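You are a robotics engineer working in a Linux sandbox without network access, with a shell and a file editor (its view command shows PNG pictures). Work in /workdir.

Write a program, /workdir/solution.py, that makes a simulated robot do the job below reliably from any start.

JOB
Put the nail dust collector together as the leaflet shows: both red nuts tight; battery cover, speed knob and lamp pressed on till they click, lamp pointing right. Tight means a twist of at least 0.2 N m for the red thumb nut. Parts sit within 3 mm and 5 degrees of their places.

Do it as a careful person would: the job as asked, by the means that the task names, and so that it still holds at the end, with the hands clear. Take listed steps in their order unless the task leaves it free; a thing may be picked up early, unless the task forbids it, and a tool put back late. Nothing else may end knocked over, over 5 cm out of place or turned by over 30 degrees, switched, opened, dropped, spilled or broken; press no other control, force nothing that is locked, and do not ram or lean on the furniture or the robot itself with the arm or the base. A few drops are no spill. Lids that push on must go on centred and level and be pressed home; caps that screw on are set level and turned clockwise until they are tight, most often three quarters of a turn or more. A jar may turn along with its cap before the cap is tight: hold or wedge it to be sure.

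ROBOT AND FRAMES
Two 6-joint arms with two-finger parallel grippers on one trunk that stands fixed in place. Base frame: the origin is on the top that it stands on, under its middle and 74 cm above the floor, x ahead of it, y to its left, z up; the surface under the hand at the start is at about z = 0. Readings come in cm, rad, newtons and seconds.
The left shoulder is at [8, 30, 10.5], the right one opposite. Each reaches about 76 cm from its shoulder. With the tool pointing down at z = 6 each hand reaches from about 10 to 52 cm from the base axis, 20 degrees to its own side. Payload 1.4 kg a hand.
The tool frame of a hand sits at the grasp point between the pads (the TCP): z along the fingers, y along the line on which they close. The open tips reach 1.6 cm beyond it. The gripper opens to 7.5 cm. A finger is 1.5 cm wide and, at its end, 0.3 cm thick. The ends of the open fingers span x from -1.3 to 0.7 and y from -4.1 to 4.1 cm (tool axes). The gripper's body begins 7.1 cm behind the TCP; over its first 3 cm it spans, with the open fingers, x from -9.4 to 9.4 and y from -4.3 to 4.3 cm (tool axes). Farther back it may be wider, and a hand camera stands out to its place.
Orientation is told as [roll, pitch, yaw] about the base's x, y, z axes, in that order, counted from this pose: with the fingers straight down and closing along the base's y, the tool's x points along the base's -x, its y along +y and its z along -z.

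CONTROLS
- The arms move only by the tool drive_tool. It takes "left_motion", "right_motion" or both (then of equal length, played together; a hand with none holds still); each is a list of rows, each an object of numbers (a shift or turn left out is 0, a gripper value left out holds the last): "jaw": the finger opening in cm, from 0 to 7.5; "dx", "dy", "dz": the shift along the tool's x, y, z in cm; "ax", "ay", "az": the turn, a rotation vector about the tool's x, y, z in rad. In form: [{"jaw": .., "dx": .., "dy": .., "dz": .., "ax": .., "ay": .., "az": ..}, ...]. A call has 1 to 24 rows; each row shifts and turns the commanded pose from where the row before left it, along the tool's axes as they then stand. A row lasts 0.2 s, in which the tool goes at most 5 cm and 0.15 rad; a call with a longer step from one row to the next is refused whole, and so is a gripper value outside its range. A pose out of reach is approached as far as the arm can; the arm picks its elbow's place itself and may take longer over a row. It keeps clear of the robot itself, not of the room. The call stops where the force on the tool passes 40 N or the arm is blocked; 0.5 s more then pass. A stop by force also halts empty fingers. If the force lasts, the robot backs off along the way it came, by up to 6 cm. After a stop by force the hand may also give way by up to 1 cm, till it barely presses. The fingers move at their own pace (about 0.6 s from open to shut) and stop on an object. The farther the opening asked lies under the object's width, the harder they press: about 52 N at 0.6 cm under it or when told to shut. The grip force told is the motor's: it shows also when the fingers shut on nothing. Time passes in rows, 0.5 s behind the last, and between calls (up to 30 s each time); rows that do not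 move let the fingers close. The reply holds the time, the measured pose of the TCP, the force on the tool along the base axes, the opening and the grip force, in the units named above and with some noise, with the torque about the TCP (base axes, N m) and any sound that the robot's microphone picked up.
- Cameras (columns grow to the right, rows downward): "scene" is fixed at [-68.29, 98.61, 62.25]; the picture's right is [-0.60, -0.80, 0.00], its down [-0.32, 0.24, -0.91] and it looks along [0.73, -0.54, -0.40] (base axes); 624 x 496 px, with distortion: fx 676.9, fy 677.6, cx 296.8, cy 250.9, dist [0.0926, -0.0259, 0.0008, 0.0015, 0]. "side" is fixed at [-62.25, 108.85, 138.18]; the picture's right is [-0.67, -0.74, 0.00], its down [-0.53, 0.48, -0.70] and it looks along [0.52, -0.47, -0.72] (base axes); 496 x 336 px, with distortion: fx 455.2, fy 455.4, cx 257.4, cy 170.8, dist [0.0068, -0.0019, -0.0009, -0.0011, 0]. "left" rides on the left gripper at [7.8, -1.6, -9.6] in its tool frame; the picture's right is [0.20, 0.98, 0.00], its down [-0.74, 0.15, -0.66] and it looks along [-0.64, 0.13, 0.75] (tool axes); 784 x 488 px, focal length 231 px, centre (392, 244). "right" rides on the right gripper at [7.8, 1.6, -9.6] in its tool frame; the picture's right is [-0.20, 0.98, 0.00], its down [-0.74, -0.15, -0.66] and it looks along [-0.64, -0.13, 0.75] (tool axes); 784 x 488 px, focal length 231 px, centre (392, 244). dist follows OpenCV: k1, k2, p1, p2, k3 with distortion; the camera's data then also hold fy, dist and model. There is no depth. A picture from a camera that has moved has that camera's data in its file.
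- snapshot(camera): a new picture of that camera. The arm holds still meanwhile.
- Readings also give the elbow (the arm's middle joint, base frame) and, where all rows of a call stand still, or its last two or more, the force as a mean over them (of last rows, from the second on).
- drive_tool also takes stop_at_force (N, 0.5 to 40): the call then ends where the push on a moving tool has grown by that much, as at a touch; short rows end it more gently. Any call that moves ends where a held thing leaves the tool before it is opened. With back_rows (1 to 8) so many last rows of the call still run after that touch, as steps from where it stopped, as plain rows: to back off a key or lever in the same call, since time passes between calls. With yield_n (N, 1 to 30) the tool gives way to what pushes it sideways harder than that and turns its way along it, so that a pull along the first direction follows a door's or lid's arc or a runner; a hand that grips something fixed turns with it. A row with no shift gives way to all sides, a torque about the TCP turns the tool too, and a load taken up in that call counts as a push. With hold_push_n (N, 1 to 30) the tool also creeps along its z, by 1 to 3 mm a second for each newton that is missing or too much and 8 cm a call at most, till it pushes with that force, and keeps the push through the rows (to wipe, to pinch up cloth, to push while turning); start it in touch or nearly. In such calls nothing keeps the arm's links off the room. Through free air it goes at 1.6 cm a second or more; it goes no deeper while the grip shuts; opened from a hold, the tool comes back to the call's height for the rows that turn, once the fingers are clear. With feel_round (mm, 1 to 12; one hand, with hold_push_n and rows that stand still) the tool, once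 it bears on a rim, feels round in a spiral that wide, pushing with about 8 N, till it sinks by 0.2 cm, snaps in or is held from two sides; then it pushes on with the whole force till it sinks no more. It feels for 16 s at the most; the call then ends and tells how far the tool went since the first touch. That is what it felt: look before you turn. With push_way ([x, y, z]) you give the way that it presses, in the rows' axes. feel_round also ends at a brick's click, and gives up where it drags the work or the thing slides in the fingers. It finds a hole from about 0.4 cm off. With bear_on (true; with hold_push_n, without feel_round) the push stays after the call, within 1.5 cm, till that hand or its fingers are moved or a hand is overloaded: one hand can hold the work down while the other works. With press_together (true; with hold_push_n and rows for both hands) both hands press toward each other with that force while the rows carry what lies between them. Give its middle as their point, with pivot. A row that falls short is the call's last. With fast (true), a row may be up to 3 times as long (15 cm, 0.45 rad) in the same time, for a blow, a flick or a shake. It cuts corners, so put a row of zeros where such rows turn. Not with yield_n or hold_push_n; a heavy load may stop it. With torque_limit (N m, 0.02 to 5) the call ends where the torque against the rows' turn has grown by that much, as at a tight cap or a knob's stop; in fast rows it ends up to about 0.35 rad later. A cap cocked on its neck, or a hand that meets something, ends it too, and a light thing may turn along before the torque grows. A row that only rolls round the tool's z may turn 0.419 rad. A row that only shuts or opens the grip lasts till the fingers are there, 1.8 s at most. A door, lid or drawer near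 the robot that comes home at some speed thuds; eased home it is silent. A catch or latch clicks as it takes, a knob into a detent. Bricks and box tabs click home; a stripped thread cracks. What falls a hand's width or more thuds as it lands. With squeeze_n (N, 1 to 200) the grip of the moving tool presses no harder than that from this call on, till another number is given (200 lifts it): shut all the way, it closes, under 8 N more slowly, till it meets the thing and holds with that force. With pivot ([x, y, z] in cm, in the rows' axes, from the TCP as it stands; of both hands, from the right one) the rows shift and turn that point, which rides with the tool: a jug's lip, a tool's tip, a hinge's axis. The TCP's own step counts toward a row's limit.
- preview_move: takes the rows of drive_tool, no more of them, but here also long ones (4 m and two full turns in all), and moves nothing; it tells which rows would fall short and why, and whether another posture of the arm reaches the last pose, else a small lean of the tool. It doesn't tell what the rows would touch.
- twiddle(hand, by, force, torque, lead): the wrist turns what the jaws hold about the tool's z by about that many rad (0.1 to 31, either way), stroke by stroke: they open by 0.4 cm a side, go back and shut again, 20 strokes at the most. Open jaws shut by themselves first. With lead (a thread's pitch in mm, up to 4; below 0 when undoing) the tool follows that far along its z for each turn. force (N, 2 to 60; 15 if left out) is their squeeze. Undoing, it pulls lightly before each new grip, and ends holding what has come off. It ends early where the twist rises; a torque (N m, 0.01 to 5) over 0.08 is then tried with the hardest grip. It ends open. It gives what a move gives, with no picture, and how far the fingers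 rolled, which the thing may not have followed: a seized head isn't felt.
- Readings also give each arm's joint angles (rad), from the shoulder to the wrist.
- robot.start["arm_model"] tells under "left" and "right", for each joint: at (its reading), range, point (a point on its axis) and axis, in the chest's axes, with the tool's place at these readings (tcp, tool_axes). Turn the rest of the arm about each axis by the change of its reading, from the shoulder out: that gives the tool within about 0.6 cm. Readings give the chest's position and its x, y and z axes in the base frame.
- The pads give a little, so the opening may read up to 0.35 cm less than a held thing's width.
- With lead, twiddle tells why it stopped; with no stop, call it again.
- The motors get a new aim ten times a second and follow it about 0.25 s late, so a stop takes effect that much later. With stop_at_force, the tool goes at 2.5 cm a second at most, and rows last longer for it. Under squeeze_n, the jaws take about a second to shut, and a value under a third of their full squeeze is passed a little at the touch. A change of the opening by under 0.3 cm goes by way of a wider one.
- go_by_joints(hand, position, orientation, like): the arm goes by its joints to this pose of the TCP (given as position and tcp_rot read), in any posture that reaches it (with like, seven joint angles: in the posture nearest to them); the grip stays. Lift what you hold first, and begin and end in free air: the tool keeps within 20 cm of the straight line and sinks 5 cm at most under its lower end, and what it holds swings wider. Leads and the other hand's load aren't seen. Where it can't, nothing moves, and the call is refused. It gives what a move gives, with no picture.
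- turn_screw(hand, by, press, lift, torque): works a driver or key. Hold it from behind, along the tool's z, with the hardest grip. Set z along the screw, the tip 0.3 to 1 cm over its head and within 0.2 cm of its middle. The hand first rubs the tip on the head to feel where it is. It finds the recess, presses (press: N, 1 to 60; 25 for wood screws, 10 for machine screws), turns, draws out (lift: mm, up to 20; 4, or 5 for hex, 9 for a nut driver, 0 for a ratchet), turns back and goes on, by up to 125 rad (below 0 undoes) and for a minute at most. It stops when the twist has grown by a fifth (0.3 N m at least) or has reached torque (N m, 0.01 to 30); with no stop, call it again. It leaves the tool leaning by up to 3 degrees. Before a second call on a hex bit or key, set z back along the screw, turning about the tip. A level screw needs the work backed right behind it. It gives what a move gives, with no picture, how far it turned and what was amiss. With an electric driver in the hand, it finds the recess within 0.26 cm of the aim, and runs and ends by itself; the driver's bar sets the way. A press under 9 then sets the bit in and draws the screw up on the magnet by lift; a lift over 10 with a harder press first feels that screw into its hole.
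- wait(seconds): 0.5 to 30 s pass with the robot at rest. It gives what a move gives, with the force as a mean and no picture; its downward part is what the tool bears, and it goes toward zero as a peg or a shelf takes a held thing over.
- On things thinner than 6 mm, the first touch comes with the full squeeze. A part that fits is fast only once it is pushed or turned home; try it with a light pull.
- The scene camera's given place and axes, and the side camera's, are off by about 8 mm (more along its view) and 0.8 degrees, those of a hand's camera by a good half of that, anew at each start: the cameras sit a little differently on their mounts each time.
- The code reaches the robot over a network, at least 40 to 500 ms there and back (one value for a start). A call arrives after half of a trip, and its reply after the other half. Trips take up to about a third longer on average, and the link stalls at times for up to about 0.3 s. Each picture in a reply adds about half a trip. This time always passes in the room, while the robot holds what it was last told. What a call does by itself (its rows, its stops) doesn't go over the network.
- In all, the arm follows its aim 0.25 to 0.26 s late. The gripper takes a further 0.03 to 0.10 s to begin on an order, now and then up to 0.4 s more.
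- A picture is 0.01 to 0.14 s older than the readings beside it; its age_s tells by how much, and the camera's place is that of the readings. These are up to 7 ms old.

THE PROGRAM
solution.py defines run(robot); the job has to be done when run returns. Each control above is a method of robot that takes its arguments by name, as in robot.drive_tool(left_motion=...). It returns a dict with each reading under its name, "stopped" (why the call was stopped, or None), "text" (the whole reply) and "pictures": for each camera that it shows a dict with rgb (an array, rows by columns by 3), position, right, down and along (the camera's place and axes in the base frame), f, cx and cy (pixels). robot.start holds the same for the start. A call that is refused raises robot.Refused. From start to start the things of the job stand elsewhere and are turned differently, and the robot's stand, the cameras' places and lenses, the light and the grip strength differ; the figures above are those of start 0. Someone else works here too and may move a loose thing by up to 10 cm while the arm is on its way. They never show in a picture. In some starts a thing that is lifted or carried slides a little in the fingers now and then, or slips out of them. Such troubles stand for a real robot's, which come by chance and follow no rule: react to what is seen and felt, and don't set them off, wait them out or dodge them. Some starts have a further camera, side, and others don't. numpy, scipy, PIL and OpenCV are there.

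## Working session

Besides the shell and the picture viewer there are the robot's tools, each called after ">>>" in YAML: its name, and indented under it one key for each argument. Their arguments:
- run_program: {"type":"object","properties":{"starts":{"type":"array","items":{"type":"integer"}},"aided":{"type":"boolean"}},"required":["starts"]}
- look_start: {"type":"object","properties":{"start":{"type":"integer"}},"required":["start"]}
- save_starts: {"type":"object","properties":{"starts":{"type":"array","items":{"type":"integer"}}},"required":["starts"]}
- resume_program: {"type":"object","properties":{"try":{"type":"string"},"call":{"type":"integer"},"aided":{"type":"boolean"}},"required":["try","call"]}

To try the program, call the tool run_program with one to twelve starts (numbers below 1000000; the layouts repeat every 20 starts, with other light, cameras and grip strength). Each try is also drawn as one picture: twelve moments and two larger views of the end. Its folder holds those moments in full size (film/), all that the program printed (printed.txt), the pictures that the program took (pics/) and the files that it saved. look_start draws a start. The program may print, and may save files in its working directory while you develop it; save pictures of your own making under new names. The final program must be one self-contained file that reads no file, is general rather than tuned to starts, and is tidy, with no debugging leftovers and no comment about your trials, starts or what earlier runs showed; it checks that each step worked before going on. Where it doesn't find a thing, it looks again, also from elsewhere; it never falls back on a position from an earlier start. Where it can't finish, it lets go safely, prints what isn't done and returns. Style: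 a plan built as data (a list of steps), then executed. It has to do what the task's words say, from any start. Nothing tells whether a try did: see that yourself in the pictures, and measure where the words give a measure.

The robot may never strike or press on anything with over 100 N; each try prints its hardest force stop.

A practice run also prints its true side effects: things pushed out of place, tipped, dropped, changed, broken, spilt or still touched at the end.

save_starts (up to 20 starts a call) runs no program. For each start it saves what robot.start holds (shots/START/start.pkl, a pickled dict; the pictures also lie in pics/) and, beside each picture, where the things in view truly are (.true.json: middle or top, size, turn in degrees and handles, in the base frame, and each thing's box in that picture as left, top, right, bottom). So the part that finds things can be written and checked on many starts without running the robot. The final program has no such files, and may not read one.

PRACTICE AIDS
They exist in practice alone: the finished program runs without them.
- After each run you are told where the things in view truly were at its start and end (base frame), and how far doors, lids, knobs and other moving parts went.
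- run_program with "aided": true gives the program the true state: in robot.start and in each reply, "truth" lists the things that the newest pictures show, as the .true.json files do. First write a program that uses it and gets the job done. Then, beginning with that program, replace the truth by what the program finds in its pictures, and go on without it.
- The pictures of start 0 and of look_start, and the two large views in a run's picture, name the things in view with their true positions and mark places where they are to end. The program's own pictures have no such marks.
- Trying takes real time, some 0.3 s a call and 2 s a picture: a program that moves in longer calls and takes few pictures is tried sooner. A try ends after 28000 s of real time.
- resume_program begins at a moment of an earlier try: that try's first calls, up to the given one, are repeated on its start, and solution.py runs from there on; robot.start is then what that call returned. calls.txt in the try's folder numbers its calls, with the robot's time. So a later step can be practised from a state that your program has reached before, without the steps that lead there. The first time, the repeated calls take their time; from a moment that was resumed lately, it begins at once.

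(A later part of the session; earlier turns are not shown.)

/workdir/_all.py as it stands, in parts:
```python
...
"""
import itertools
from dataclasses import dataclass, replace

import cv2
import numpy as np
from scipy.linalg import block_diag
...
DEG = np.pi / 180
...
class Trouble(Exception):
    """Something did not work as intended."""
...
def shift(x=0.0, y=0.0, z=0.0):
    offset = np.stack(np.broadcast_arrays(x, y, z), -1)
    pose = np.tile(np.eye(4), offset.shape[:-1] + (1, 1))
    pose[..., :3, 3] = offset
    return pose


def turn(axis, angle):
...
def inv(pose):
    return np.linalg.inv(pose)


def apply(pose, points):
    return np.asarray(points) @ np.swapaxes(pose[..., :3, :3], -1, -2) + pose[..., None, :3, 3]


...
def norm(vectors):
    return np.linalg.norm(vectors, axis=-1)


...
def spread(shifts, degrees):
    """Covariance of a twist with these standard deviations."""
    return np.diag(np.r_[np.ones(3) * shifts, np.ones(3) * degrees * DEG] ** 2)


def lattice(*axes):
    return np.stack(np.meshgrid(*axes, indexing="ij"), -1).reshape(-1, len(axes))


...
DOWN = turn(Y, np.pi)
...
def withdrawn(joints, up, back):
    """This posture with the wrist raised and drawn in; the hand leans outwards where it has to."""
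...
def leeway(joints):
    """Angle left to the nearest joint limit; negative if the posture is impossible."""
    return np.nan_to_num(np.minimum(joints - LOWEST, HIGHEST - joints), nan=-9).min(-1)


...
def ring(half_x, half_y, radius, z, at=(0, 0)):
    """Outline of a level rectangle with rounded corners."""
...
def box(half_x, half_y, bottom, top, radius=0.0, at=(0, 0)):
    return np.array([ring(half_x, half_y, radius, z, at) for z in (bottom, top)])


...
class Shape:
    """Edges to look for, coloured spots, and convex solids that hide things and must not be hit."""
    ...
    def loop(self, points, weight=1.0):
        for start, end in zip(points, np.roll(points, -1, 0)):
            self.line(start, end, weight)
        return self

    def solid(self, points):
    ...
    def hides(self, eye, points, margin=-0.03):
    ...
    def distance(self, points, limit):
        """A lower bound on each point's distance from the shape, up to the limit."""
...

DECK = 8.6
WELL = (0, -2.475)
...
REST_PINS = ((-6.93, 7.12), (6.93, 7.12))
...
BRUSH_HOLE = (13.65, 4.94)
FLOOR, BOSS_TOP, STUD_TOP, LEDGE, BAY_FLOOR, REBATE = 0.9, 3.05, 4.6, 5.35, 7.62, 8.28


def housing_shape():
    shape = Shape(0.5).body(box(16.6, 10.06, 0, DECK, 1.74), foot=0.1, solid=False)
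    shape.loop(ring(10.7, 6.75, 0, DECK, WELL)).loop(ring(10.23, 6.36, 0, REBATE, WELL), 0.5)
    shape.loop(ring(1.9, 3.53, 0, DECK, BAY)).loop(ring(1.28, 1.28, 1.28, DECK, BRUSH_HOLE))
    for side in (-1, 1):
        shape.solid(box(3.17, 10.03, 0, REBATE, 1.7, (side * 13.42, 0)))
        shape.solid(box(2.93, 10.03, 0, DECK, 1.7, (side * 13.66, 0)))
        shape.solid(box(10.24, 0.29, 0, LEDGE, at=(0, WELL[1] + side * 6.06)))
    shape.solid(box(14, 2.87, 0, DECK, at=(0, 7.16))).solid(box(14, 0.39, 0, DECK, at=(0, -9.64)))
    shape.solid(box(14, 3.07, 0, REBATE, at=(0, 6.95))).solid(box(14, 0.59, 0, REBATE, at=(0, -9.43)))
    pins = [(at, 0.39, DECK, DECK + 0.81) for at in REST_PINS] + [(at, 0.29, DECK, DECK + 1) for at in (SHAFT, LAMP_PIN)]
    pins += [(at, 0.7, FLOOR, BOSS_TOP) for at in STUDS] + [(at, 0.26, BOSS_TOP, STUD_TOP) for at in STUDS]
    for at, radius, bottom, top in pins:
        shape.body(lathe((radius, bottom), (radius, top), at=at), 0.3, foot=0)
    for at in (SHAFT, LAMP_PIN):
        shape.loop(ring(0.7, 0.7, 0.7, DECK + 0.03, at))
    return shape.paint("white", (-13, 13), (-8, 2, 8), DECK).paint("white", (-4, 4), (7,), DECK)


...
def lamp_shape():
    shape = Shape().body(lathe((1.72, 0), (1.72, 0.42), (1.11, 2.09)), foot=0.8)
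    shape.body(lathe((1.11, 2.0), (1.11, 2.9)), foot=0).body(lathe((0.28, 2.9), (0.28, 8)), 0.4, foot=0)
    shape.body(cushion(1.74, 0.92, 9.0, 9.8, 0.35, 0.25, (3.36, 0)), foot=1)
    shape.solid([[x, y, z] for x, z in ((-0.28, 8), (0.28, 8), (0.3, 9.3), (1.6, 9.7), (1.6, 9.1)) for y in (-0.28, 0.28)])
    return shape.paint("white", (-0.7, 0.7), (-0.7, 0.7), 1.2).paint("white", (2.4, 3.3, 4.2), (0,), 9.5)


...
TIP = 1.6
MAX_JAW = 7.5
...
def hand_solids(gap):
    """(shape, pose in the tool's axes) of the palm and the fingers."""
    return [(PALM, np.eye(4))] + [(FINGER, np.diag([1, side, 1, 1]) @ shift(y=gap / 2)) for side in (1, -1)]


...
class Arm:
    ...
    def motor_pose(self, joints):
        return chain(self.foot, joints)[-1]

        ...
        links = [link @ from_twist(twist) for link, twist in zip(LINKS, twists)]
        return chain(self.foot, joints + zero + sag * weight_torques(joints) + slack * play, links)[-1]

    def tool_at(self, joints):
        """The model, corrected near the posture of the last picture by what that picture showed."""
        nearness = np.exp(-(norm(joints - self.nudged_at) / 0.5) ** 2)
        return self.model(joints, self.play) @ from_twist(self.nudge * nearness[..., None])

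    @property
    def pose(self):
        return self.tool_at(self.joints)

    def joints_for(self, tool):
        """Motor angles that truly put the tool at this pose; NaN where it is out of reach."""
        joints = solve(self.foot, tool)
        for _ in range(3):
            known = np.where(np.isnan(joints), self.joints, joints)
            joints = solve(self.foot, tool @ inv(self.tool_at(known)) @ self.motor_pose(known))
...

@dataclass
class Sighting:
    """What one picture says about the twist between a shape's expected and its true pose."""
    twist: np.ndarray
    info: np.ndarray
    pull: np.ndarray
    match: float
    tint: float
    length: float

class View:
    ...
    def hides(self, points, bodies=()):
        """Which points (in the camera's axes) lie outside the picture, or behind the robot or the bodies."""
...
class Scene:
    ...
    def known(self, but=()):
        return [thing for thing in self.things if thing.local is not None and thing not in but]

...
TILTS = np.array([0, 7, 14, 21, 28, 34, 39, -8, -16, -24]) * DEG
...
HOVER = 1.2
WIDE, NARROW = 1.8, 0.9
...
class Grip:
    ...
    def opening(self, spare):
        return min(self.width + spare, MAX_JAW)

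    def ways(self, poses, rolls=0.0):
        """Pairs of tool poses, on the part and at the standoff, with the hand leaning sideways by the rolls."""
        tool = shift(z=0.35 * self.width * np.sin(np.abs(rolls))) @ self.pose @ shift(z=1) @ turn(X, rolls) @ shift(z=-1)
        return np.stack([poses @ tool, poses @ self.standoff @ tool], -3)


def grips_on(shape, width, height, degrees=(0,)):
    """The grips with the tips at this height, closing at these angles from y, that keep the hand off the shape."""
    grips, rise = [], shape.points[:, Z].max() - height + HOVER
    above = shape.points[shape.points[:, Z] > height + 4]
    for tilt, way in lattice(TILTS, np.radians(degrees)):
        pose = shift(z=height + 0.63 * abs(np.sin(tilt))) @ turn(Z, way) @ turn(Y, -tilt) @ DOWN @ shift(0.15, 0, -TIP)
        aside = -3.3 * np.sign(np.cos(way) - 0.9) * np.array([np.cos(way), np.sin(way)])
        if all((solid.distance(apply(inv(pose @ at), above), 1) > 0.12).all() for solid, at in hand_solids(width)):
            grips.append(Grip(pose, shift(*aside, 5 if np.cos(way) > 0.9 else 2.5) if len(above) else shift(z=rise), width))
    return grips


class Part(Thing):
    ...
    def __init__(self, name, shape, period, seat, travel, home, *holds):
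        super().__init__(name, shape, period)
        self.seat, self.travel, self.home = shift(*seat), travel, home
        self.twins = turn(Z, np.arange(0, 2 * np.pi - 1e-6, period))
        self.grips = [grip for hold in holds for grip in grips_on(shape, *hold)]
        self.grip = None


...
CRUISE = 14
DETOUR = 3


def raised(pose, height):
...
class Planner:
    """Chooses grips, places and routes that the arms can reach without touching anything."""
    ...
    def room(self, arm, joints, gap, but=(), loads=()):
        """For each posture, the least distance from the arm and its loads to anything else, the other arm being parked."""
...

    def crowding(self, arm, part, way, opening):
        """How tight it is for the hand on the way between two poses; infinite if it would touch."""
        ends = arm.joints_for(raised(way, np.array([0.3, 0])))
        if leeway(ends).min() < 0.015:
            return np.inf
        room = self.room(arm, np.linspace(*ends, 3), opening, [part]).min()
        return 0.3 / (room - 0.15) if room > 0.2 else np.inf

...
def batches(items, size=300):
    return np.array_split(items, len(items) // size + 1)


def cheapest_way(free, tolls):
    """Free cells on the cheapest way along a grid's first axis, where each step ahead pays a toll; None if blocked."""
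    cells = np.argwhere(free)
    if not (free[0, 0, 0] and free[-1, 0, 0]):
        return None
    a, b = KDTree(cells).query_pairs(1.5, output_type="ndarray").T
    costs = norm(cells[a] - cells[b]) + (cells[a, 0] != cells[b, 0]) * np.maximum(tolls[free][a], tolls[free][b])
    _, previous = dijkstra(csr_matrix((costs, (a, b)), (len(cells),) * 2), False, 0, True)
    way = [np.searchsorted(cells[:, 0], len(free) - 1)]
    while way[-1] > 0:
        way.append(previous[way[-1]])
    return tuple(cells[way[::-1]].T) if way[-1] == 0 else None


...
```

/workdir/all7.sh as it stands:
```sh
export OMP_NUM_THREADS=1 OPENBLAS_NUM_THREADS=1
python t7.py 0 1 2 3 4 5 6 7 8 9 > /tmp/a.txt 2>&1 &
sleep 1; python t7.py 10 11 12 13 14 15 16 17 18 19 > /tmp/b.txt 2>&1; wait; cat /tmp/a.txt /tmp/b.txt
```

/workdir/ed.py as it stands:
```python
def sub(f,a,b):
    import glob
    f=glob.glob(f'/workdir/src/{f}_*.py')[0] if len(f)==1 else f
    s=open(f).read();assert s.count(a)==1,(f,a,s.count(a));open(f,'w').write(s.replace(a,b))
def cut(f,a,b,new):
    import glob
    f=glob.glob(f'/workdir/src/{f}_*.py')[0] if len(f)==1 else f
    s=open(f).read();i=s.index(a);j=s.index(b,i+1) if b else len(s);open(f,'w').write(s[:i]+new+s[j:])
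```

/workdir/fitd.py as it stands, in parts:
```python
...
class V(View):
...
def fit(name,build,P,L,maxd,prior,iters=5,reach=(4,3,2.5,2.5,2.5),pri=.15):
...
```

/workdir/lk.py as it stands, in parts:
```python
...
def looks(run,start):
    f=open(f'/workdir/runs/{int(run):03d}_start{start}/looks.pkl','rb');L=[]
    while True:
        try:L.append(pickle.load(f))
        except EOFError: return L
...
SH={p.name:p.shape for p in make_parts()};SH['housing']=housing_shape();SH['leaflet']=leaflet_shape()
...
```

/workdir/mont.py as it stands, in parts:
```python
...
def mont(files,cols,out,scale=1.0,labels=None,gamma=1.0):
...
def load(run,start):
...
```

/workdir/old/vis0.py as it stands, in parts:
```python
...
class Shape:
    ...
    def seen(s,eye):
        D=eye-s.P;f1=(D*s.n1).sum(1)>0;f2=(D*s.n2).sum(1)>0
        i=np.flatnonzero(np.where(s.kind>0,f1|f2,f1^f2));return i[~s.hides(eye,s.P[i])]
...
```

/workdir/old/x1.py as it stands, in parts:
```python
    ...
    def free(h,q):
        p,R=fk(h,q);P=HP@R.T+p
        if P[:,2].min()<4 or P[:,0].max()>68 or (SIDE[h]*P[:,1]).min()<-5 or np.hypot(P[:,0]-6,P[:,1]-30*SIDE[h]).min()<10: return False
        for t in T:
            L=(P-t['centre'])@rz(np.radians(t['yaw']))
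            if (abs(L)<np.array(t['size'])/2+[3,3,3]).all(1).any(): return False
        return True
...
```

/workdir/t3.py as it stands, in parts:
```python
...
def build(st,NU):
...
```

View /workdir/v/a.png

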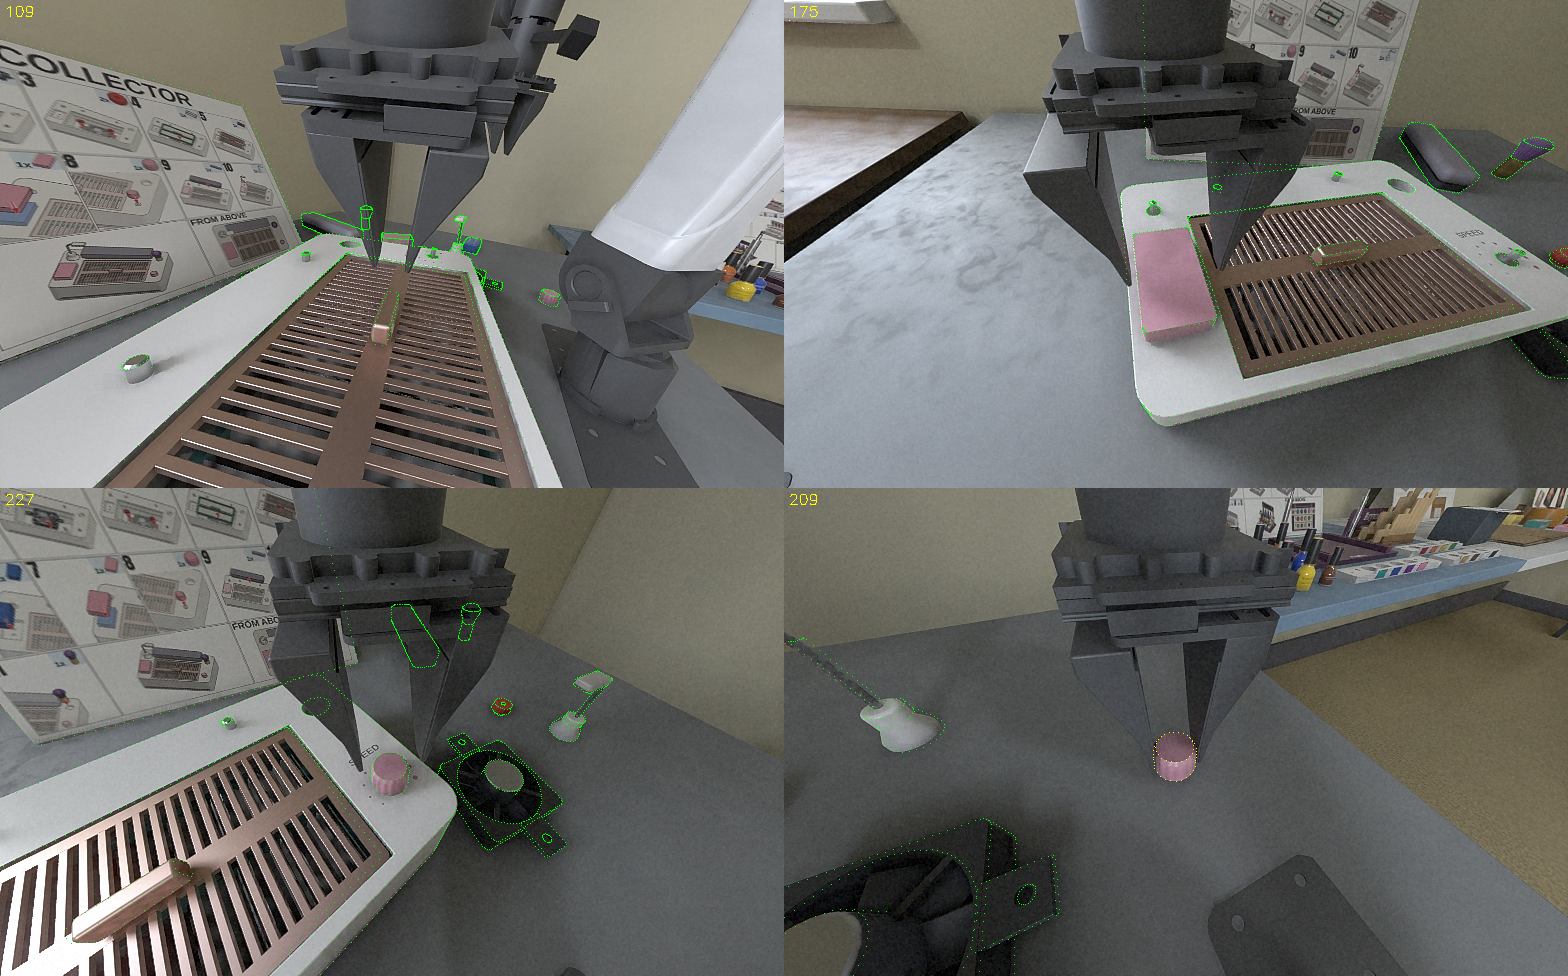

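```bash
cd /workdir && cat dev.py fitd.py | head -120; ls runs/*/looks.pkl
```

```text
import glob,pickle,time,sys,os,json
os.environ.setdefault('OPENBLAS_NUM_THREADS','1')
_src=''.join(open(f).read() for f in sorted(glob.glob('/workdir/src/*.py')))
open('/workdir/_all.py','w').write(_src)
from _all import *
import _all as A
from mont import mont
np.set_printoptions(precision=2,suppress=True,linewidth=190,floatmode='fixed',sign=' ')
def loadlog(run,start): return pickle.load(open(f'/workdir/runs/{run:03d}_start{start}/log.pkl','rb'))
KEY={'housing':'housing','unit':'fan','filter':'filter','grille':'grille','pack':'battery','brush':'brush','rest':'rest','nut':'nut','cover':'cover','knob':'knob','lamp':'lamp','leaflet':'leaflet'}
def truths(items):
    out={}
    for t in items:
        k=KEY.get(t['name'].split()[-1])
        if k: out[(k,tuple(t['centre']))]=shift(*t['centre'][:2],t['foot_top_z'][0])@turn(Z,t['yaw']*DEG)@shift(-1.65*(k=='lamp'))
    return [(k[0],v) for k,v in out.items()]
def draw(view,items,k=1,hide=True,gamma=.8):
    im=cv2.resize((255*(view.rgb[:,:,::-1]/255.)**gamma).astype(np.uint8),None,fx=k,fy=k,interpolation=cv2.INTER_CUBIC)
    for n,(sh,P) in enumerate(items):
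        T=inv(view.camera)@P;i=sh.facing(inv(T)[:3,3]);p=apply(T,sh.points[i])
        if hide and len(p): p=p[~view.hides(p,items[:n]+items[n+1:])]
        for u in view.project(p): cv2.circle(im,(int((u[0]+.5)*k),int((u[1]+.5)*k)),int(k>2),(0,255,0),-1)
    return im[::-1,::-1].copy()
from lk import *
import re
class V(View):
    def __init__(s,l):
        s.rgb=cv2.imdecode(l['jpg'],1)[:,:,::-1].copy();s.focal=l['f'];s.centre=np.array([391.5,243.5]);s.size=np.array([784,488]);s.balls=l['balls'];s.l=l
        s.arm=type('a',(),dict(mount=inv(l['tool'])@l['camera'],gap=l['gap']))();s.own_hand=Arm.hand_solids(s.arm)
    tool=property(lambda s:s.l['tool'])
def fit(name,build,P,L,maxd,prior,iters=5,reach=(4,3,2.5,2.5,2.5),pri=.15):
    keys=list(P);x=np.array([P[k] for k in keys],float);x0=x.copy();items=[]
    for l in L:
        for n,pose in l['poses'].items():
            if n.split()[-1]!=name: continue
            T=inv(l['camera'])@pose
            if norm(T[:3,3])<maxd: items.append([V(l),T,np.zeros(6),[(SH[m],q) for m,q in l['poses'].items() if m!=n]])
    for it in range(iters):
        sh=build(**dict(zip(keys,x)));dP=[]
        for k in range(len(x)):
            for e in(1e-5,-1e-5):
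                s2=build(**dict(zip(keys,x+e*np.eye(len(x))[k])))
                if len(s2.points)==len(sh.points):break
            dP.append((s2.points-sh.points)/e)
        dP=np.array(dP);N=np.eye(len(x))/pri**2;b=N@(x0-x);keep=[];ms=[]
        for I in items:
            v,T0,tw,bod=I;T=T0@from_twist(tw);i=sh.facing(inv(T)[:3,3]);i=i[~v.hides(apply(T,sh.points[i]),bod)]
            if len(i)<25: continue
            px,nm,ln,sl=v.trace(sh,i,T);o,st=nearest_edges(cv2.GaussianBlur(v.tones(),(0,0),.7),px,nm,reach[it]);w=.4*ln*st/(1+(3*o/reach[it])**2)**2
            Jp=np.einsum('kpc,pc->pk',dP[:,i],sl[:,:3]);Aa=sl.T@(sl*w[:,None])+inv(prior);B=sl.T@(Jp*w[:,None]);g=sl.T@(w*o)-inv(prior)@tw
            N+=Jp.T@(Jp*w[:,None])-B.T@inv(Aa)@B;b+=Jp.T@(w*o)-B.T@inv(Aa)@g;keep.append((I,Aa,B,g));ms.append((np.average(st*(abs(o)<1),weights=ln),np.sqrt(np.average(o*o,weights=w))))
        dx=np.linalg.solve(N,b);x+=dx
        for I,Aa,B,g in keep: I[2]=I[2]+np.linalg.solve(Aa,g-B@dx)
        if it in(0,iters-1): print(name,len(keep),'match,rms',np.mean(ms,0),'tw',np.mean([k[0][2] for k in keep],0)[:3],np.std([k[0][2] for k in keep],0)[:3])
    print('  ',', '.join(f'{k}={v:.3f}'+(f'({s:.2f})' if s>.015 else '') for k,v,s in zip(keys,x,np.sqrt(np.diag(inv(N))))));return dict(zip(keys,x)),items
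runs/008_start10/looks.pkl
runs/008_start18/looks.pkl
runs/009_start10/looks.pkl
runs/012_start10/looks.pkl
runs/014_start10/looks.pkl
runs/015_start10/looks.pkl
runs/016_start10/looks.pkl
runs/017_start10/looks.pkl
runs/018_start11/looks.pkl
runs/018_start14/looks.pkl
runs/018_start18/looks.pkl
runs/018_start3/looks.pkl
runs/018_start30/looks.pkl
runs/019_start10/looks.pkl
runs/020_start10/looks.pkl
runs/021_start10/looks.pkl
runs/022_start10/looks.pkl
runs/023_start10/looks.pkl
runs/024_start10/looks.pkl
runs/025_start10/looks.pkl
runs/026_start10/looks.pkl
```

```bash
cd /workdir && sed -i 's/s.own_hand=Arm.hand_solids(s.arm)/s.own_hand=hand_solids(l["gap"])/' fitd.py && cat > t13.py <<'E'
from fitd import *
L=[]
for r,s in [(18,11),(18,14),(18,18),(18,3),(18,30),(19,10),(20,10)]:
    L+=[dict(l,run=(r,s)) for l in looks(r,s)]
# choose close views of the well's corners
ims=[];lab=[]
c=[]
for l in L:
    T=inv(l['camera'])@l['poses']['housing']
    for sx in(-1,1):
        for sy in(-1,1):
            p=apply(T,[[sx*10.5,-2.475+sy*6.5,8.3]])[0];u=p[:2]/p[2]*230.6+[391.5,243.5]
            if p[2]>3 and 40<u[0]<740 and 40<u[1]<450 and not V(l).hides(p[None],[(SH[m],q) for m,q in l['poses'].items() if m!='housing'])[0]: c.append((p[2],l,u,sx,sy))
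c.sort(key=lambda x:x[0]);seen=set()
for d,l,u,sx,sy in c:
    key=(l['run'],sx,sy)
    if key in seen: continue
    seen.add(key)
    k=5;im=cv2.imdecode(l['jpg'],1);im=cv2.resize(im,None,fx=k,fy=k,interpolation=cv2.INTER_CUBIC)
    T=inv(l['camera'])@l['poses']['housing']
    for (hx,hy,z),col in (((10.7,6.75,8.6),(0,255,0)),((10.23,6.36,8.28),(0,0,255)),((10.7,6.75,7.93),(255,0,0))):
        p=apply(T,Shape(.25).loop(ring(hx,hy,0,z,WELL)).points);p=p[p[:,2]>1]
        for w in p[:,:2]/p[:,2:]*l['f']+[391.5,243.5]: cv2.circle(im,(int((w[0]+.5)*k),int((w[1]+.5)*k)),1,col,-1)
    x,y=(u*k).astype(int);ims.append(im[y-200:y+200,x-200:x+200][::-1,::-1].copy());lab.append(f"{l['run']} {l['n']} eye {np.round(inv(T)[:3,3])} {sx},{sy}")
    if len(ims)==8: break
mont(ims,4,'v/a.png',labels=lab)
E
python t13.py
```

```text
(no output)
```

View /workdir/v/a.png

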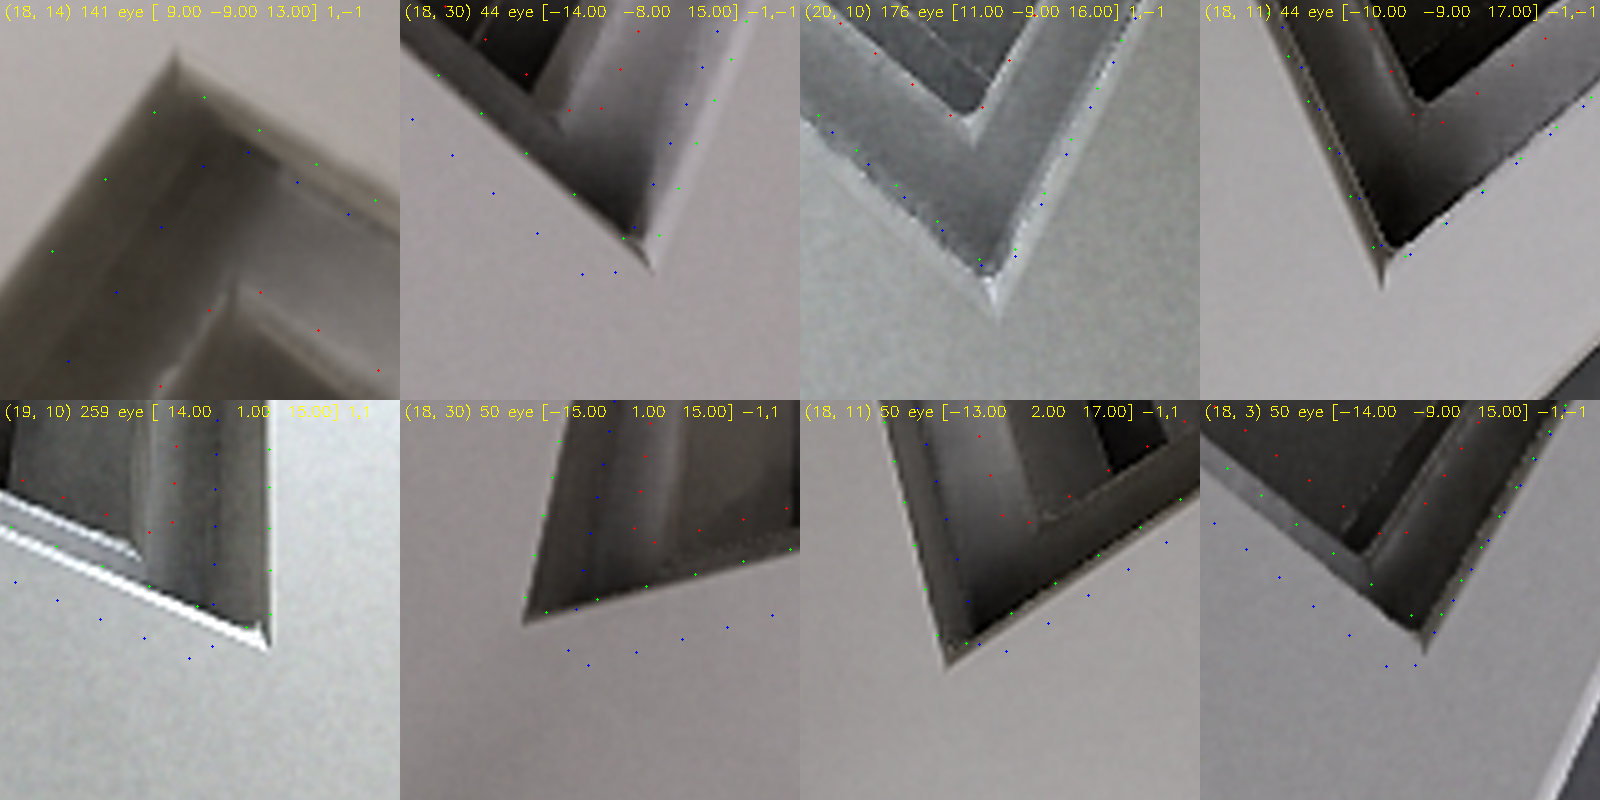

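```bash
cd /workdir && cat > t14.py <<'E'
from fitd import *
import inspect
L=[]
for r,s in [(18,11),(18,14),(18,18),(18,3),(18,30),(19,10),(20,10)]:
    L+=looks(r,s)[::2]
src=inspect.getsource(A.housing_shape).replace('def housing_shape():','def build(ox,oy,ix,iy,iz,wy,hx,hy,px,py,pr,ph,bx,by):').replace('ring(10.7, 6.75, 0, DECK, WELL)','ring(ox,oy,0,DECK,(0,wy))').replace('ring(10.23, 6.36, 0, REBATE, WELL)','ring(ix,iy,0,iz,(0,wy))').replace('16.6, 10.06','hx,hy').replace('(at, 0.39, DECK, DECK + 0.81) for at in REST_PINS','((s*px,py),pr,DECK,DECK+ph) for s in(-1,1)').replace('1.9, 3.53','bx,by')
g=dict(A.__dict__);g['REBATE']=7.8;exec(src,g)
fit('housing',g['build'],dict(ox=10.72,oy=6.75,ix=10.25,iy=6.3,iz=7.93,wy=-2.475,hx=16.6,hy=10.06,px=6.93,py=7.12,pr=.39,ph=.81,bx=1.9,by=3.53),L,40,spread(.3,1))
E
python t14.py
```

```text
housing 121 match,rms [ 0.67  0.62] tw [ 0.00  0.00 -0.00] [ 0.03  0.04  0.04]
housing 121 match,rms [ 0.85  0.28] tw [ 0.01  0.00 -0.01] [ 0.05  0.06  0.05]
   ox=10.699, oy=6.743, ix=10.202, iy=6.261, iz=7.986, wy=-2.471, hx=16.597, hy=10.069, px=6.923, py=7.120, pr=0.391, ph=0.817, bx=1.903, by=3.528
```

```bash
cd /workdir && python - <<'E'
import json,glob,collections
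S=collections.defaultdict(set)
for f in glob.glob('/workdir/shots/*/pics/*.true.json'):
    for t in json.load(open(f))['things']: S[t['name']].add(tuple(t['size']))
print(dict(S))
from ed import *
sub('c','DECK = 8.6','DECK = 8.54')
sub('c','0.9, 3.05, 4.6, 5.35, 7.62, 8.28','0.9, 3.02, 4.58, 5.2, 7.52, 7.93')
sub('c','ring(10.23, 6.36, 0, REBATE, WELL)','ring(10.2, 6.26, 0, REBATE, WELL)')
sub('c','box(14, 3.07, 0, REBATE, at=(0, 6.95))).solid(box(14, 0.59, 0, REBATE, at=(0, -9.43)))','box(14, 3.11, 0, REBATE, at=(0, 6.92))).solid(box(14, 0.63, 0, REBATE, at=(0, -9.39)))')
sub('c','box(3.17, 10.03, 0, REBATE, 1.7, (side * 13.42, 0))','box(3.18, 10.03, 0, REBATE, 1.7, (side * 13.4, 0))')
E
cat > t15.py <<'E'
import t7
from t7 import *
orig=Planner.route
def route(s,arm,goal):
    try: return orig(s,arm,goal)
    except Trouble as e:
        loads=[t for t in s.scene.known() if t.carrier is arm]
        ends=np.array([arm.aim,goal])
        print('FAIL',e,[t.name for t in loads],'\n',ends,leeway(ends),s.room(arm,ends,arm.gap,loads=loads),arm.motor_pose(ends)[:,:3,3])
        line = np.linspace(*ends, int(abs(goal - arm.aim) @ [40, 30, 25, 10, 15, 12] / 2.5) + 2)
        grid = withdrawn(line[:, None, None], 1.8 * np.arange(14)[:, None], 3.0 * np.arange(6))
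        for k in list(range(4))+list(range(len(line)-4,len(line))):
            print(k,np.where(leeway(grid[k,:5,:3])>.01,s.room(arm,np.nan_to_num(grid[k,:5,:3]).reshape(-1,6),arm.gap,loads=loads).reshape(5,3),-9).T.round(1).tolist())
        print('max',[np.where(leeway(g).ravel()>.01,s.room(arm,np.nan_to_num(g).reshape(-1,6),arm.gap,loads=loads),-9).max().round(1) for g in grid])
        raise
Planner.route=route
exec(open('t7.py').read().split("ORDER=")[1].split('\n',1)[1])
E
python t15.py 4 13 17 2>&1 | sed 's/np.float64//g' | cut -c1-700
```

```text
{'dust collector housing': {(33.2, 20.0, 9.6)}, 'fan unit': {(14.2, 8.8, 4.0)}, 'pleated filter': {(20.4, 12.4, 2.5)}, 'metal grille': {(21.4, 13.4, 1.8)}, 'battery pack': {(3.6, 7.0, 2.3)}, 'dust brush': {(3.6, 3.6, 6.8)}, 'wrist rest': {(22.2, 4.8, 3.4)}, 'red thumb nut': {(2.6, 2.6, 1.6)}, 'battery cover': {(4.4, 7.7, 1.7)}, 'speed knob': {(2.6, 2.6, 1.7)}, 'clip-on lamp': {(6.7, 3.4, 9.8)}, 'dust collector leaflet': {(42.0, 19.3, 26.5)}, 'sealed red polish bottle': {(3.0, 3.0, 7.2)}, 'sealed teal polish bottle': {(3.0, 3.0, 7.2)}, 'sealed white polish bottle': {(2.4, 2.4, 5.7)}, 'sealed pink polish bottle': {(3.0, 3.0, 7.2)}}
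FAIL no free way for the left arm [] 
 [[-0.34 -0.73  2.22  1.27 -0.46 -0.84]
 [-1.21 -0.03  1.94  0.98  0.02  0.03]] [ 0.27  0.56] [ 0.25  2.15] [[ 21.16  29.47  15.06]
 [ 15.72   3.60  10.04]]
0 [[0.3, -0.4, 0.0, 0.3, 2.1], [0.0, -0.4, -0.3, 0.5, 2.8], [1.1, 1.2, 0.3, 1.6, 3.0]]
1 [[0.3, 0.3, 0.3, 0.9, 2.2], [0.3, -0.3, 0.1, 0.5, 2.7], [0.7, 0.7, 0.3, 1.5, 3.0]]
2 [[1.0, 1.1, 1.1, 1.5, 2.4], [0.3, -0.2, 0.2, 0.7, 2.7], [0.1, 0.1, -0.1, 1.4, 3.0]]
3 [[0.7, 0.7, 0.8, 1.0, 2.3], [0.5, 0.5, 0.5, 1.0, 2.6], [-0.1, 0.1, 0.1, 1.2, 3.0]]
31 [[2.3, 3.0, 3.0, 3.0, 3.0], [2.0, 2.3, 3.0, 3.0, 3.0], [0.4, 2.2, 3.0, 3.0, 3.0]]
32 [[2.1, 3.0, 3.0, 3.0, 3.0], [2.5, 2.8, 3.0, 3.0, 3.0], [0.9, 1.9, 3.0, 3.0, 3.0]]
33 [[1.9, 3.0, 3.0, 3.0, 3.0], [3.0, 3.0, 3.0, 3.0, 3.0], [1.5, 1.8, 3.0, 3.0, 3.0]]
34 [[2.1, 3.0, 3.0, 3.0, 3.0], [2.9, 3.0, 3.0, 3.0, 3.0], [2.1, 2.4, 3.0, 3.0, 3.0]]
max [(3.0), (3.0), (3.0), (3.0), (3.0), (3.0), (3.0), (3.0), (3.0), (3.0), (3.0), (3.0), (3.0), (3.0), (3.0), (3.0), (3.0), (3.0), (3.0), (3.0), (3.0), (3.0), (3.0), (3.0), (3.0), (3.0), (3.0), (3.0), (3.0), (3.0), (3.0), (3.0), (3.0), (3.0), (3.0)]
4 29 fan l0 0.7|nut r24/6(7)~l0 0.9 S198|nut l21 1.5 S66|fil l0 0.8|gri l21 1.4|bat r28 2.2|cov r28 2.0 P0|kno r0~l14 1.5 P8|res l0 1.5|lam r0w150~l34w30 2.7 P34|bru l14 !!NO FREE WAY FOR THE LEFT ARM
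FAIL no free way for the right arm ['wrist rest'] 
 [[-0.45  0.74  1.18  0.76 -0.39 -0.66]
 [ 0.09  0.17  1.63  1.28 -0.60 -1.46]] [ 0.77  0.26] [ 0.88  2.01] [[ 54.78 -49.43   4.53]
 [ 38.06 -21.35  13.08]]
0 [[0.9, 0.9, 0.9, 0.9, 0.9], [-0.4, -0.4, -0.4, -0.4, -0.4], [-1.7, -1.7, -1.7, -1.7, -1.7]]
1 [[-0.8, -0.8, -0.8, -0.8, -0.8], [-2.1, -2.1, -2.1, -2.0, -2.0], [-3.3, -3.3, -3.3, -3.1, -2.9]]
2 [[-2.5, -2.5, -2.5, -2.5, -2.5], [-3.7, -3.7, -3.7, -3.7, -3.6], [-4.5, -4.5, -4.2, -3.9, -3.0]]
3 [[-4.1, -4.1, -4.1, -4.1, -3.9], [-5.3, -5.3, -5.0, -4.9, -4.5], [-4.8, -4.5, -4.1, -3.6, -3.2]]
25 [[1.1, 2.4, 3.0, 3.0, 3.0], [1.0, 2.1, 3.0, 3.0, 3.0], [0.5, 2.1, 3.0, 3.0, 3.0]]
26 [[1.3, 2.6, 3.0, 3.0, 3.0], [1.3, 2.4, 3.0, 3.0, 3.0], [1.0, 2.6, 3.0, 3.0, 3.0]]
27 [[1.4, 2.7, 3.0, 3.0, 3.0], [1.0, 2.7, 3.0, 3.0, 3.0], [1.5, 1.8, 3.0, 3.0, 3.0]]
28 [[2.0, 2.8, 3.0, 3.0, 3.0], [1.2, 2.1, 3.0, 3.0, 3.0], [1.0, 2.1, 3.0, 3.0, 3.0]]
max [(3.0), (3.0), (3.0), (3.0), (3.0), (3.0), (3.0), (3.0), (3.0), (3.0), (3.0), (3.0), (3.0), (3.0), (3.0), (3.0), (3.0), (3.0), (3.0), (3.0), (3.0), (3.0), (3.0), (3.0), (3.0), (3.0), (3.0), (3.0), (3.0)]
13 30 fan r0 0.7|nut r0 1.0 S102|nut r16/-16(8) 1.7 S144|fil r0 0.8|gri l34 2.1|bat r0 1.7|cov r0 1.6 P0|kno r0 1.2 P0|res r34 !!NO FREE WAY FOR THE RIGHT ARM|lam r24/-6w135(8)~l28w-0 1.9 P8|bru r8 1.7
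FAIL no free way for the right arm [] 
 [[ 1.12  0.72  0.84  0.90 -0.18 -0.21]
 [ 0.13  0.67  1.20  0.93  0.50  0.95]] [ 0.63  0.60] [ 1.29  0.25] [[ 28.16  20.90  15.29]
 [ 55.16 -28.64   6.31]]
0 [[1.3, 3.0, 3.0, -9.0, -9.0], [1.2, 3.0, 3.0, 3.0, 3.0], [1.2, 3.0, 3.0, 3.0, 3.0]]
1 [[0.9, 2.7, 3.0, -9.0, -9.0], [0.9, 2.7, 3.0, 3.0, 3.0], [0.9, 2.7, 3.0, 3.0, 3.0]]
2 [[0.5, 2.3, 3.0, -9.0, -9.0], [0.5, 2.3, 3.0, 3.0, 3.0], [0.5, 2.3, 3.0, 3.0, 3.0]]
3 [[1.3, 2.5, 3.0, -9.0, -9.0], [0.5, 2.1, 3.0, 3.0, 3.0], [0.2, 2.0, 3.0, 3.0, 3.0]]
27 [[1.1, 1.0, 1.4, 2.4, 3.0], [1.1, 1.2, 1.3, 2.3, 3.0], [2.4, 2.8, 3.0, 3.0, 3.0]]
28 [[-0.0, -0.0, 0.1, 1.2, 2.9], [1.2, 1.1, 1.4, 1.6, 2.9], [1.2, 1.2, 1.7, 2.4, 3.0]]
29 [[0.1, -0.2, -0.1, 0.5, 2.2], [0.4, 0.4, 0.4, 1.2, 2.9], [1.1, 1.3, 1.4, 1.6, 2.8]]
30 [[0.3, -0.4, -0.0, 0.3, 2.1], [-0.0, -0.2, -0.1, 0.4, 2.1], [0.8, 1.1, 1.2, 1.6, 2.4]]
max [(3.0), (3.0), (3.0), (3.0), (3.0), (3.0), (3.0), (3.0), (3.0), (3.0), (3.0), (3.0), (3.0), (3.0), (3.0), (3.0), (3.0), (3.0), (3.0), (3.0), (3.0), (3.0), (3.0), (3.0), (3.0), (3.0), (3.0), (3.0), (3.0), (3.0), (3.0)]
17 14 fan l0 0.8|nut l21 1.5 S120|nut l0 1.0 S138|fil l0 1.0|gri l7L 1.2|bat r16 2.5|cov r16 2.3 P7|kno l7 1.4 P0|res r39 2.2|lam r34w30 !!NO FREE WAY FOR THE RIGHT ARM|bru r39~l7 1.3
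```

```bash
cd /workdir && python - <<'E'
import json,glob,collections
S=collections.defaultdict(set)
for f in glob.glob('/workdir/shots/*/pics/*.true.json'):
    for t in json.load(open(f))['things']:
        if 'polish' in t['name']: S[f.split('/')[3]].add((t['name'].split()[1],*t['centre']))
        if 'housing' in t['name']: S['H'].add((int(f.split('/')[3]),*t['centre'][:2],t['yaw']))
for k,v in S.items(): print(k,sorted(v))
E
cat > t16.py <<'E'
from dev import *
sh=lamp_shape();height=2.15;width=2.22
above = sh.points[sh.points[:, Z] > height + 4]
def clear(pose,gap): return min(solid.distance(apply(inv(pose@at),above).reshape(-1,3),1.2).min() for solid,at in hand_solids(gap))
C=[(0,9),(-3.3,5),(-6,6),(3.3,2.5),(5,2.5)]
for tilt in sorted(TILTS):
    row=[]
    for way in np.radians(range(0,181,15)):
        pose = shift(z=height + 0.63 * abs(np.sin(tilt))) @ turn(Z, way) @ turn(Y, -tilt) @ DOWN @ shift(0.15, 0, -TIP)
        c0=clear(pose,width)
        if c0<.12: row.append('      -      ');continue
        o=[]
        for gap in(3.1,6.1):
            sc=[]
            for a,u in C:
                e=np.array([a*np.cos(way),a*np.sin(way),u]);path=np.vstack([np.linspace(0,1,8)[:,None]*e,e+np.outer(np.arange(1,8),[0,0,1])])
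                sc.append(clear(shift(*path.T)@pose,gap))
            o.append(f'{"ubBfF"[np.argmax(sc)]}{max(sc):.1f}')
        row.append(f'{c0:.1f} '+' '.join(o))
    print(f'{tilt/DEG:3.0f}','|'.join(row))
E
python t16.py
```

```text
H [(0, 29.5, 27.4, 85.0), (1, 37.7, 23.0, -86.0), (2, 26.1, -6.3, -16.0), (3, 24.7, 5.4, 176.0), (4, 33.1, 23.5, 4.0), (5, 35.1, 19.6, -88.0), (6, 31.9, 21.2, -104.0), (7, 32.9, 24.5, -91.0), (8, 29.3, 18.7, -86.0), (9, 23.8, 4.2, -4.0), (10, 26.4, -17.9, -76.0), (11, 36.3, -7.2, -95.0), (12, 25.7, -5.4, -161.0), (13, 31.0, -20.6, -90.0), (14, 23.9, 12.5, 89.0), (15, 26.1, 5.3, 163.0), (16, 32.5, 21.5, -90.0), (17, 35.4, 20.4, 80.0), (18, 27.5, 0.3, 160.0), (19, 27.3, -14.8, 179.0)]
2 [('red', -17.4, -62.3, 3.6), ('teal', -17.4, -69.3, 3.6), ('white', -17.4, -76.3, 2.9)]
13 [('pink', -23.6, -72.3, 3.6), ('red', -17.4, -72.3, 3.6), ('teal', -17.4, -79.3, 3.6), ('white', -17.4, -86.3, 2.9)]
19 [('red', -17.4, -72.3, 3.6), ('teal', -17.4, -79.3, 3.6)]
18 [('red', -17.4, -52.3, 3.6), ('teal', -17.4, -59.3, 3.6)]
-24       -      |      -      |      -      |      -      |      -      |0.2 f0.2 f0.0|0.9 f1.1 f1.1|0.9 f1.2 f1.2|0.9 f1.2 f1.2|0.9 f1.2 f1.2|0.9 f1.2 f1.2|0.9 f1.2 u1.2|0.9 f1.2 u1.2
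-16       -      |      -      |      -      |      -      |      -      |      -      |0.3 f0.3 f0.3|0.8 f0.8 f0.9|0.8 f1.2 f1.2|0.8 f1.2 f1.2|0.8 f1.2 f1.2|0.8 f1.2 u1.2|0.8 f1.2 u1.2
 -8       -      |      -      |      -      |      -      |      -      |      -      |      -      |      -      |0.4 f0.4 f0.5|0.8 f0.9 f0.9|0.8 f1.2 f1.2|0.8 f1.2 u1.2|0.8 f1.2 u1.2
  0 0.2 u0.2 u0.2|      -      |      -      |      -      |      -      |      -      |      -      |      -      |      -      |      -      |0.4 u0.4 u0.4|0.7 u0.7 u0.7|0.8 u0.9 u0.9
  7 0.2 u0.6 u0.6|      -      |      -      |      -      |      -      |      -      |      -      |      -      |      -      |      -      |      -      |      -      |0.2 u0.2 u0.2
 14 0.2 u0.6 u1.1|      -      |      -      |      -      |      -      |      -      |      -      |      -      |      -      |      -      |      -      |      -      |      -      
 21 0.2 u0.6 u1.2|      -      |      -      |      -      |      -      |      -      |      -      |      -      |      -      |      -      |      -      |      -      |      -      
 28 0.2 u0.6 u1.2|      -      |      -      |      -      |      -      |      -      |      -      |      -      |      -      |      -      |      -      |      -      |      -      
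 34 0.8 u0.8 u1.2|0.5 u0.5 u1.2|0.2 u0.2 u1.0|      -      |      -      |      -      |      -      |      -      |      -      |      -      |      -      |      -      |      -      
 39 0.8 b1.2 u1.2|0.8 b1.1 u1.2|0.8 b0.8 b1.2|0.4 b0.4 b0.8|      -      |      -      |      -      |      -      |      -      |      -      |      -      |      -      |      -      
```

```bash
cd /workdir && cat > e2.py <<'E'
from ed import *
sub('a','import itertools\n','import itertools\nimport re\nfrom contextlib import suppress\nfrom copy import copy\n')
# grips
cut('h','@dataclass\nclass Grip','    @property\n    def tilt','''@dataclass
class Grip:
    """The tool's pose on a part, the shift by which the hand comes and goes, and the widths that it grips and passes."""
    pose: np.ndarray
    standoff: np.ndarray
    width: float
    girth: float

''')
sub('h','min(self.width + spare, MAX_JAW)','min(self.girth + spare, MAX_JAW)')
cut('h','    grips, rise = [],','    return grips','''    def clearance(poses, gap):
        return min(solid.distance(apply(inv(poses @ at), above).reshape(-1, 3), 1).min(initial=1) for solid, at in hand_solids(gap))

    grips, above = [], shape.points[shape.points[:, Z] > height + 4]
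    for tilt, way in lattice(TILTS, np.radians(degrees)):
        pose = shift(z=height + 0.63 * abs(np.sin(tilt))) @ turn(Z, way) @ turn(Y, -tilt) @ DOWN @ shift(0.15, 0, -TIP)
        ahead, up, girth = 0, shape.points[:, Z].max() - height + HOVER, width
        if len(above):
            ahead, up, girth = (-3.3, 5, width + 3) if np.cos(way) > 0.6 else (3.3, 2.5, width)
        grip = Grip(pose, shift(ahead * np.cos(way), ahead * np.sin(way), up), width, girth)
        if clearance(pose, width) > 0.12 and clearance(np.linspace(*grip.ways(np.eye(4)), 6), grip.opening(NARROW)) > 0.65:
            grips.append(grip)
''')
sub('h','        self.grip = None\n','        self.grip, self.seated = None, False\n')
# route
cut('i','        line = np.linspace(*ends, int(','    def crowding','''        least = np.minimum(self.room(arm, ends, arm.gap, loads=loads) - 0.15, 0.25)

        def room(joints):
            gaps = np.full(joints.shape[:-1], -np.inf)
            possible = leeway(joints) > min(0.01, leeway(ends).min() - 1e-3)
            if possible.any():
                gaps[possible] = np.concatenate([self.room(arm, some, arm.gap, loads=loads) for some in batches(joints[possible])])
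            return gaps

        def needed(joints):
            return (least + 0.16 * abs(joints[:, None] - ends) @ LEVERS).min(1, initial=1.3)

        line = between(*ends, 2.5)
        for ups, backs in ((12, 1), (14, 6)):
            grid = withdrawn(line[:, None, None], 1.8 * np.arange(ups)[:, None], 3.0 * np.arange(backs))
            gaps = room(grid)
            tolls = 0.3 * np.maximum(CRUISE - arm.motor_pose(grid)[..., Z, 3], 0) + np.maximum(3 - gaps, 0)
            cells = cheapest_way(gaps > needed(line)[:, None, None], tolls)
            if cells is not None:
                return grid[cells], np.clip(gaps[cells] / 3, 0.35, 1)
        way = random_way(ends, lambda joints: room(joints) > needed(joints))
        return way, np.full(len(way), 0.4)

''')
sub('i','DETOUR = 3\n','DETOUR = 3\nLEVERS = np.array([40, 30, 25, 10, 15, 12])\n')
sub('i','def cheapest_way','''def between(start, end, step):
    return np.linspace(start, end, int(abs(end - start) @ LEVERS / step) + 2)


def random_way(ends, free):
    """Postures from one end to the other, found by growing trees of free moves from both till they meet."""
    random, trees = np.random.default_rng(), [[[end]] for end in ends]
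    for first in [0, 1] * 400:
        target = ends[first] + random.normal(size=6) * 20 ** random.random() / LEVERS
        for tree in trees[first], trees[1 - first]:
            branch = min(tree, key=lambda way: norm((way[-1] - target) * LEVERS))
            line = between(branch[-1], target, 0.8)[1:]
            reached = np.logical_and.accumulate(free(line))
            tree.append([*branch, *line[reached]])
            target = tree[-1][-1]
        if reached.all():
            return np.array(trees[0][-1] + trees[1][-1][::-1])
    raise Trouble("there is no free way for the arm")


def cheapest_way''')
E
python e2.py && python t7.py 4 13 17 && bash all7.sh | sed -E 's/fan.*\|res/res/' 
```

```text
4 26 fan l0 0.7|nut r24/6(7)~l0 0.9 S198|nut l21 1.5 S66|fil l0 0.8|gri l21 1.4|bat r28 2.2|cov r28 2.0 P0|kno r0~l14 1.5 P8|res l0 1.5|lam r0w165(9)~l28w-0(7) 5.2 P28|bru l14 1.4
13 27 fan r0 0.7|nut r0 1.0 S102|nut r16/-16(8) 1.7 S144|fil r0 0.8|gri l34 2.1|bat r0 1.7|cov r0 1.6 P0|kno r0 1.2 P0|res r34 2.6|lam r24/-6w135(8)~l34w30 1.9 P16|bru r8 1.7
17 14 fan l0 0.8|nut l21 1.5 S120|nut l0 1.0 S138|fil l0 1.0|gri l7L 1.2|bat r16 2.5|cov r16 2.3 P7|kno l7 1.4 P0|res r39 2.2|lam r34w30 2.1 P0|bru r39~l7 1.3
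0 20 res r28(8)~l0 3.2|lam r21w-0 1.8 P0|bru l21 1.5
1 13 res r0(7)~l16 2.4|lam r14w-0~l8w-150 1.7 P8|bru r39 2.0
2 12 res r8/-16(7) 2.0|lam r0w-165 1.8 P0|bru r21 1.8
3 11 res r8/-6 1.8|lam r16w105 2.3 P16|bru r14 1.6
4 22 res l0 1.5|lam r0w165(9)~l28w-0(7) 5.2 P28|bru l14 1.4
5 11 res r7~l8 2.0|lam r0w165~l8w-150 1.6 P0|bru r28 1.7
6 13 res r0~l0 2.0|lam r0w165~l8w-135 1.6 P0|bru r28 1.6
7 15 res r24/-6(8)~l0 2.0|lam r0w-165~l8w-150 1.7 P0|bru l14 1.7
8 14 res r39/-6(8)~l0 1.7|lam r14w-0~l0w165 1.5 P0|bru r21 1.6
9 14 res r24 2.8|lam r14w-0~l0w180 2.3 P0|bru r28 2.3
10 13 res r28 2.5|lam r8w-135 2.2 P8|bru r34 2.1
11 13 res r21 2.1|lam r0w165~l34w30 2.0 P16|bru r14 1.4
12 12 res r7 1.4|lam r24w90 3.4 P24|bru r7 1.7
13 29 res r34 2.6|lam r24/-6w135(8)~l34w30 1.9 P16|bru r8 1.7
14 11 res r28 1.8|lam r8w-135 1.6 P8|bru l14 2.8
15 12 res r21 2.2|lam r28w-0(7)~r16w120 2.0 P16|bru r14 1.5
16 15 res r16/6(8)~l0 2.0|lam r8w135~l0w-165 1.7 P0|bru l14 1.7
17 9 res r39 2.2|lam r34w30 2.1 P0|bru r39~l7 1.3
18 13 res r24 2.1|lam r0w165~r16w120 2.0 P16|bru r7 1.5
19 10 res r34/6 2.1|lam r24w90 2.4 P24|bru r21 2.2
```

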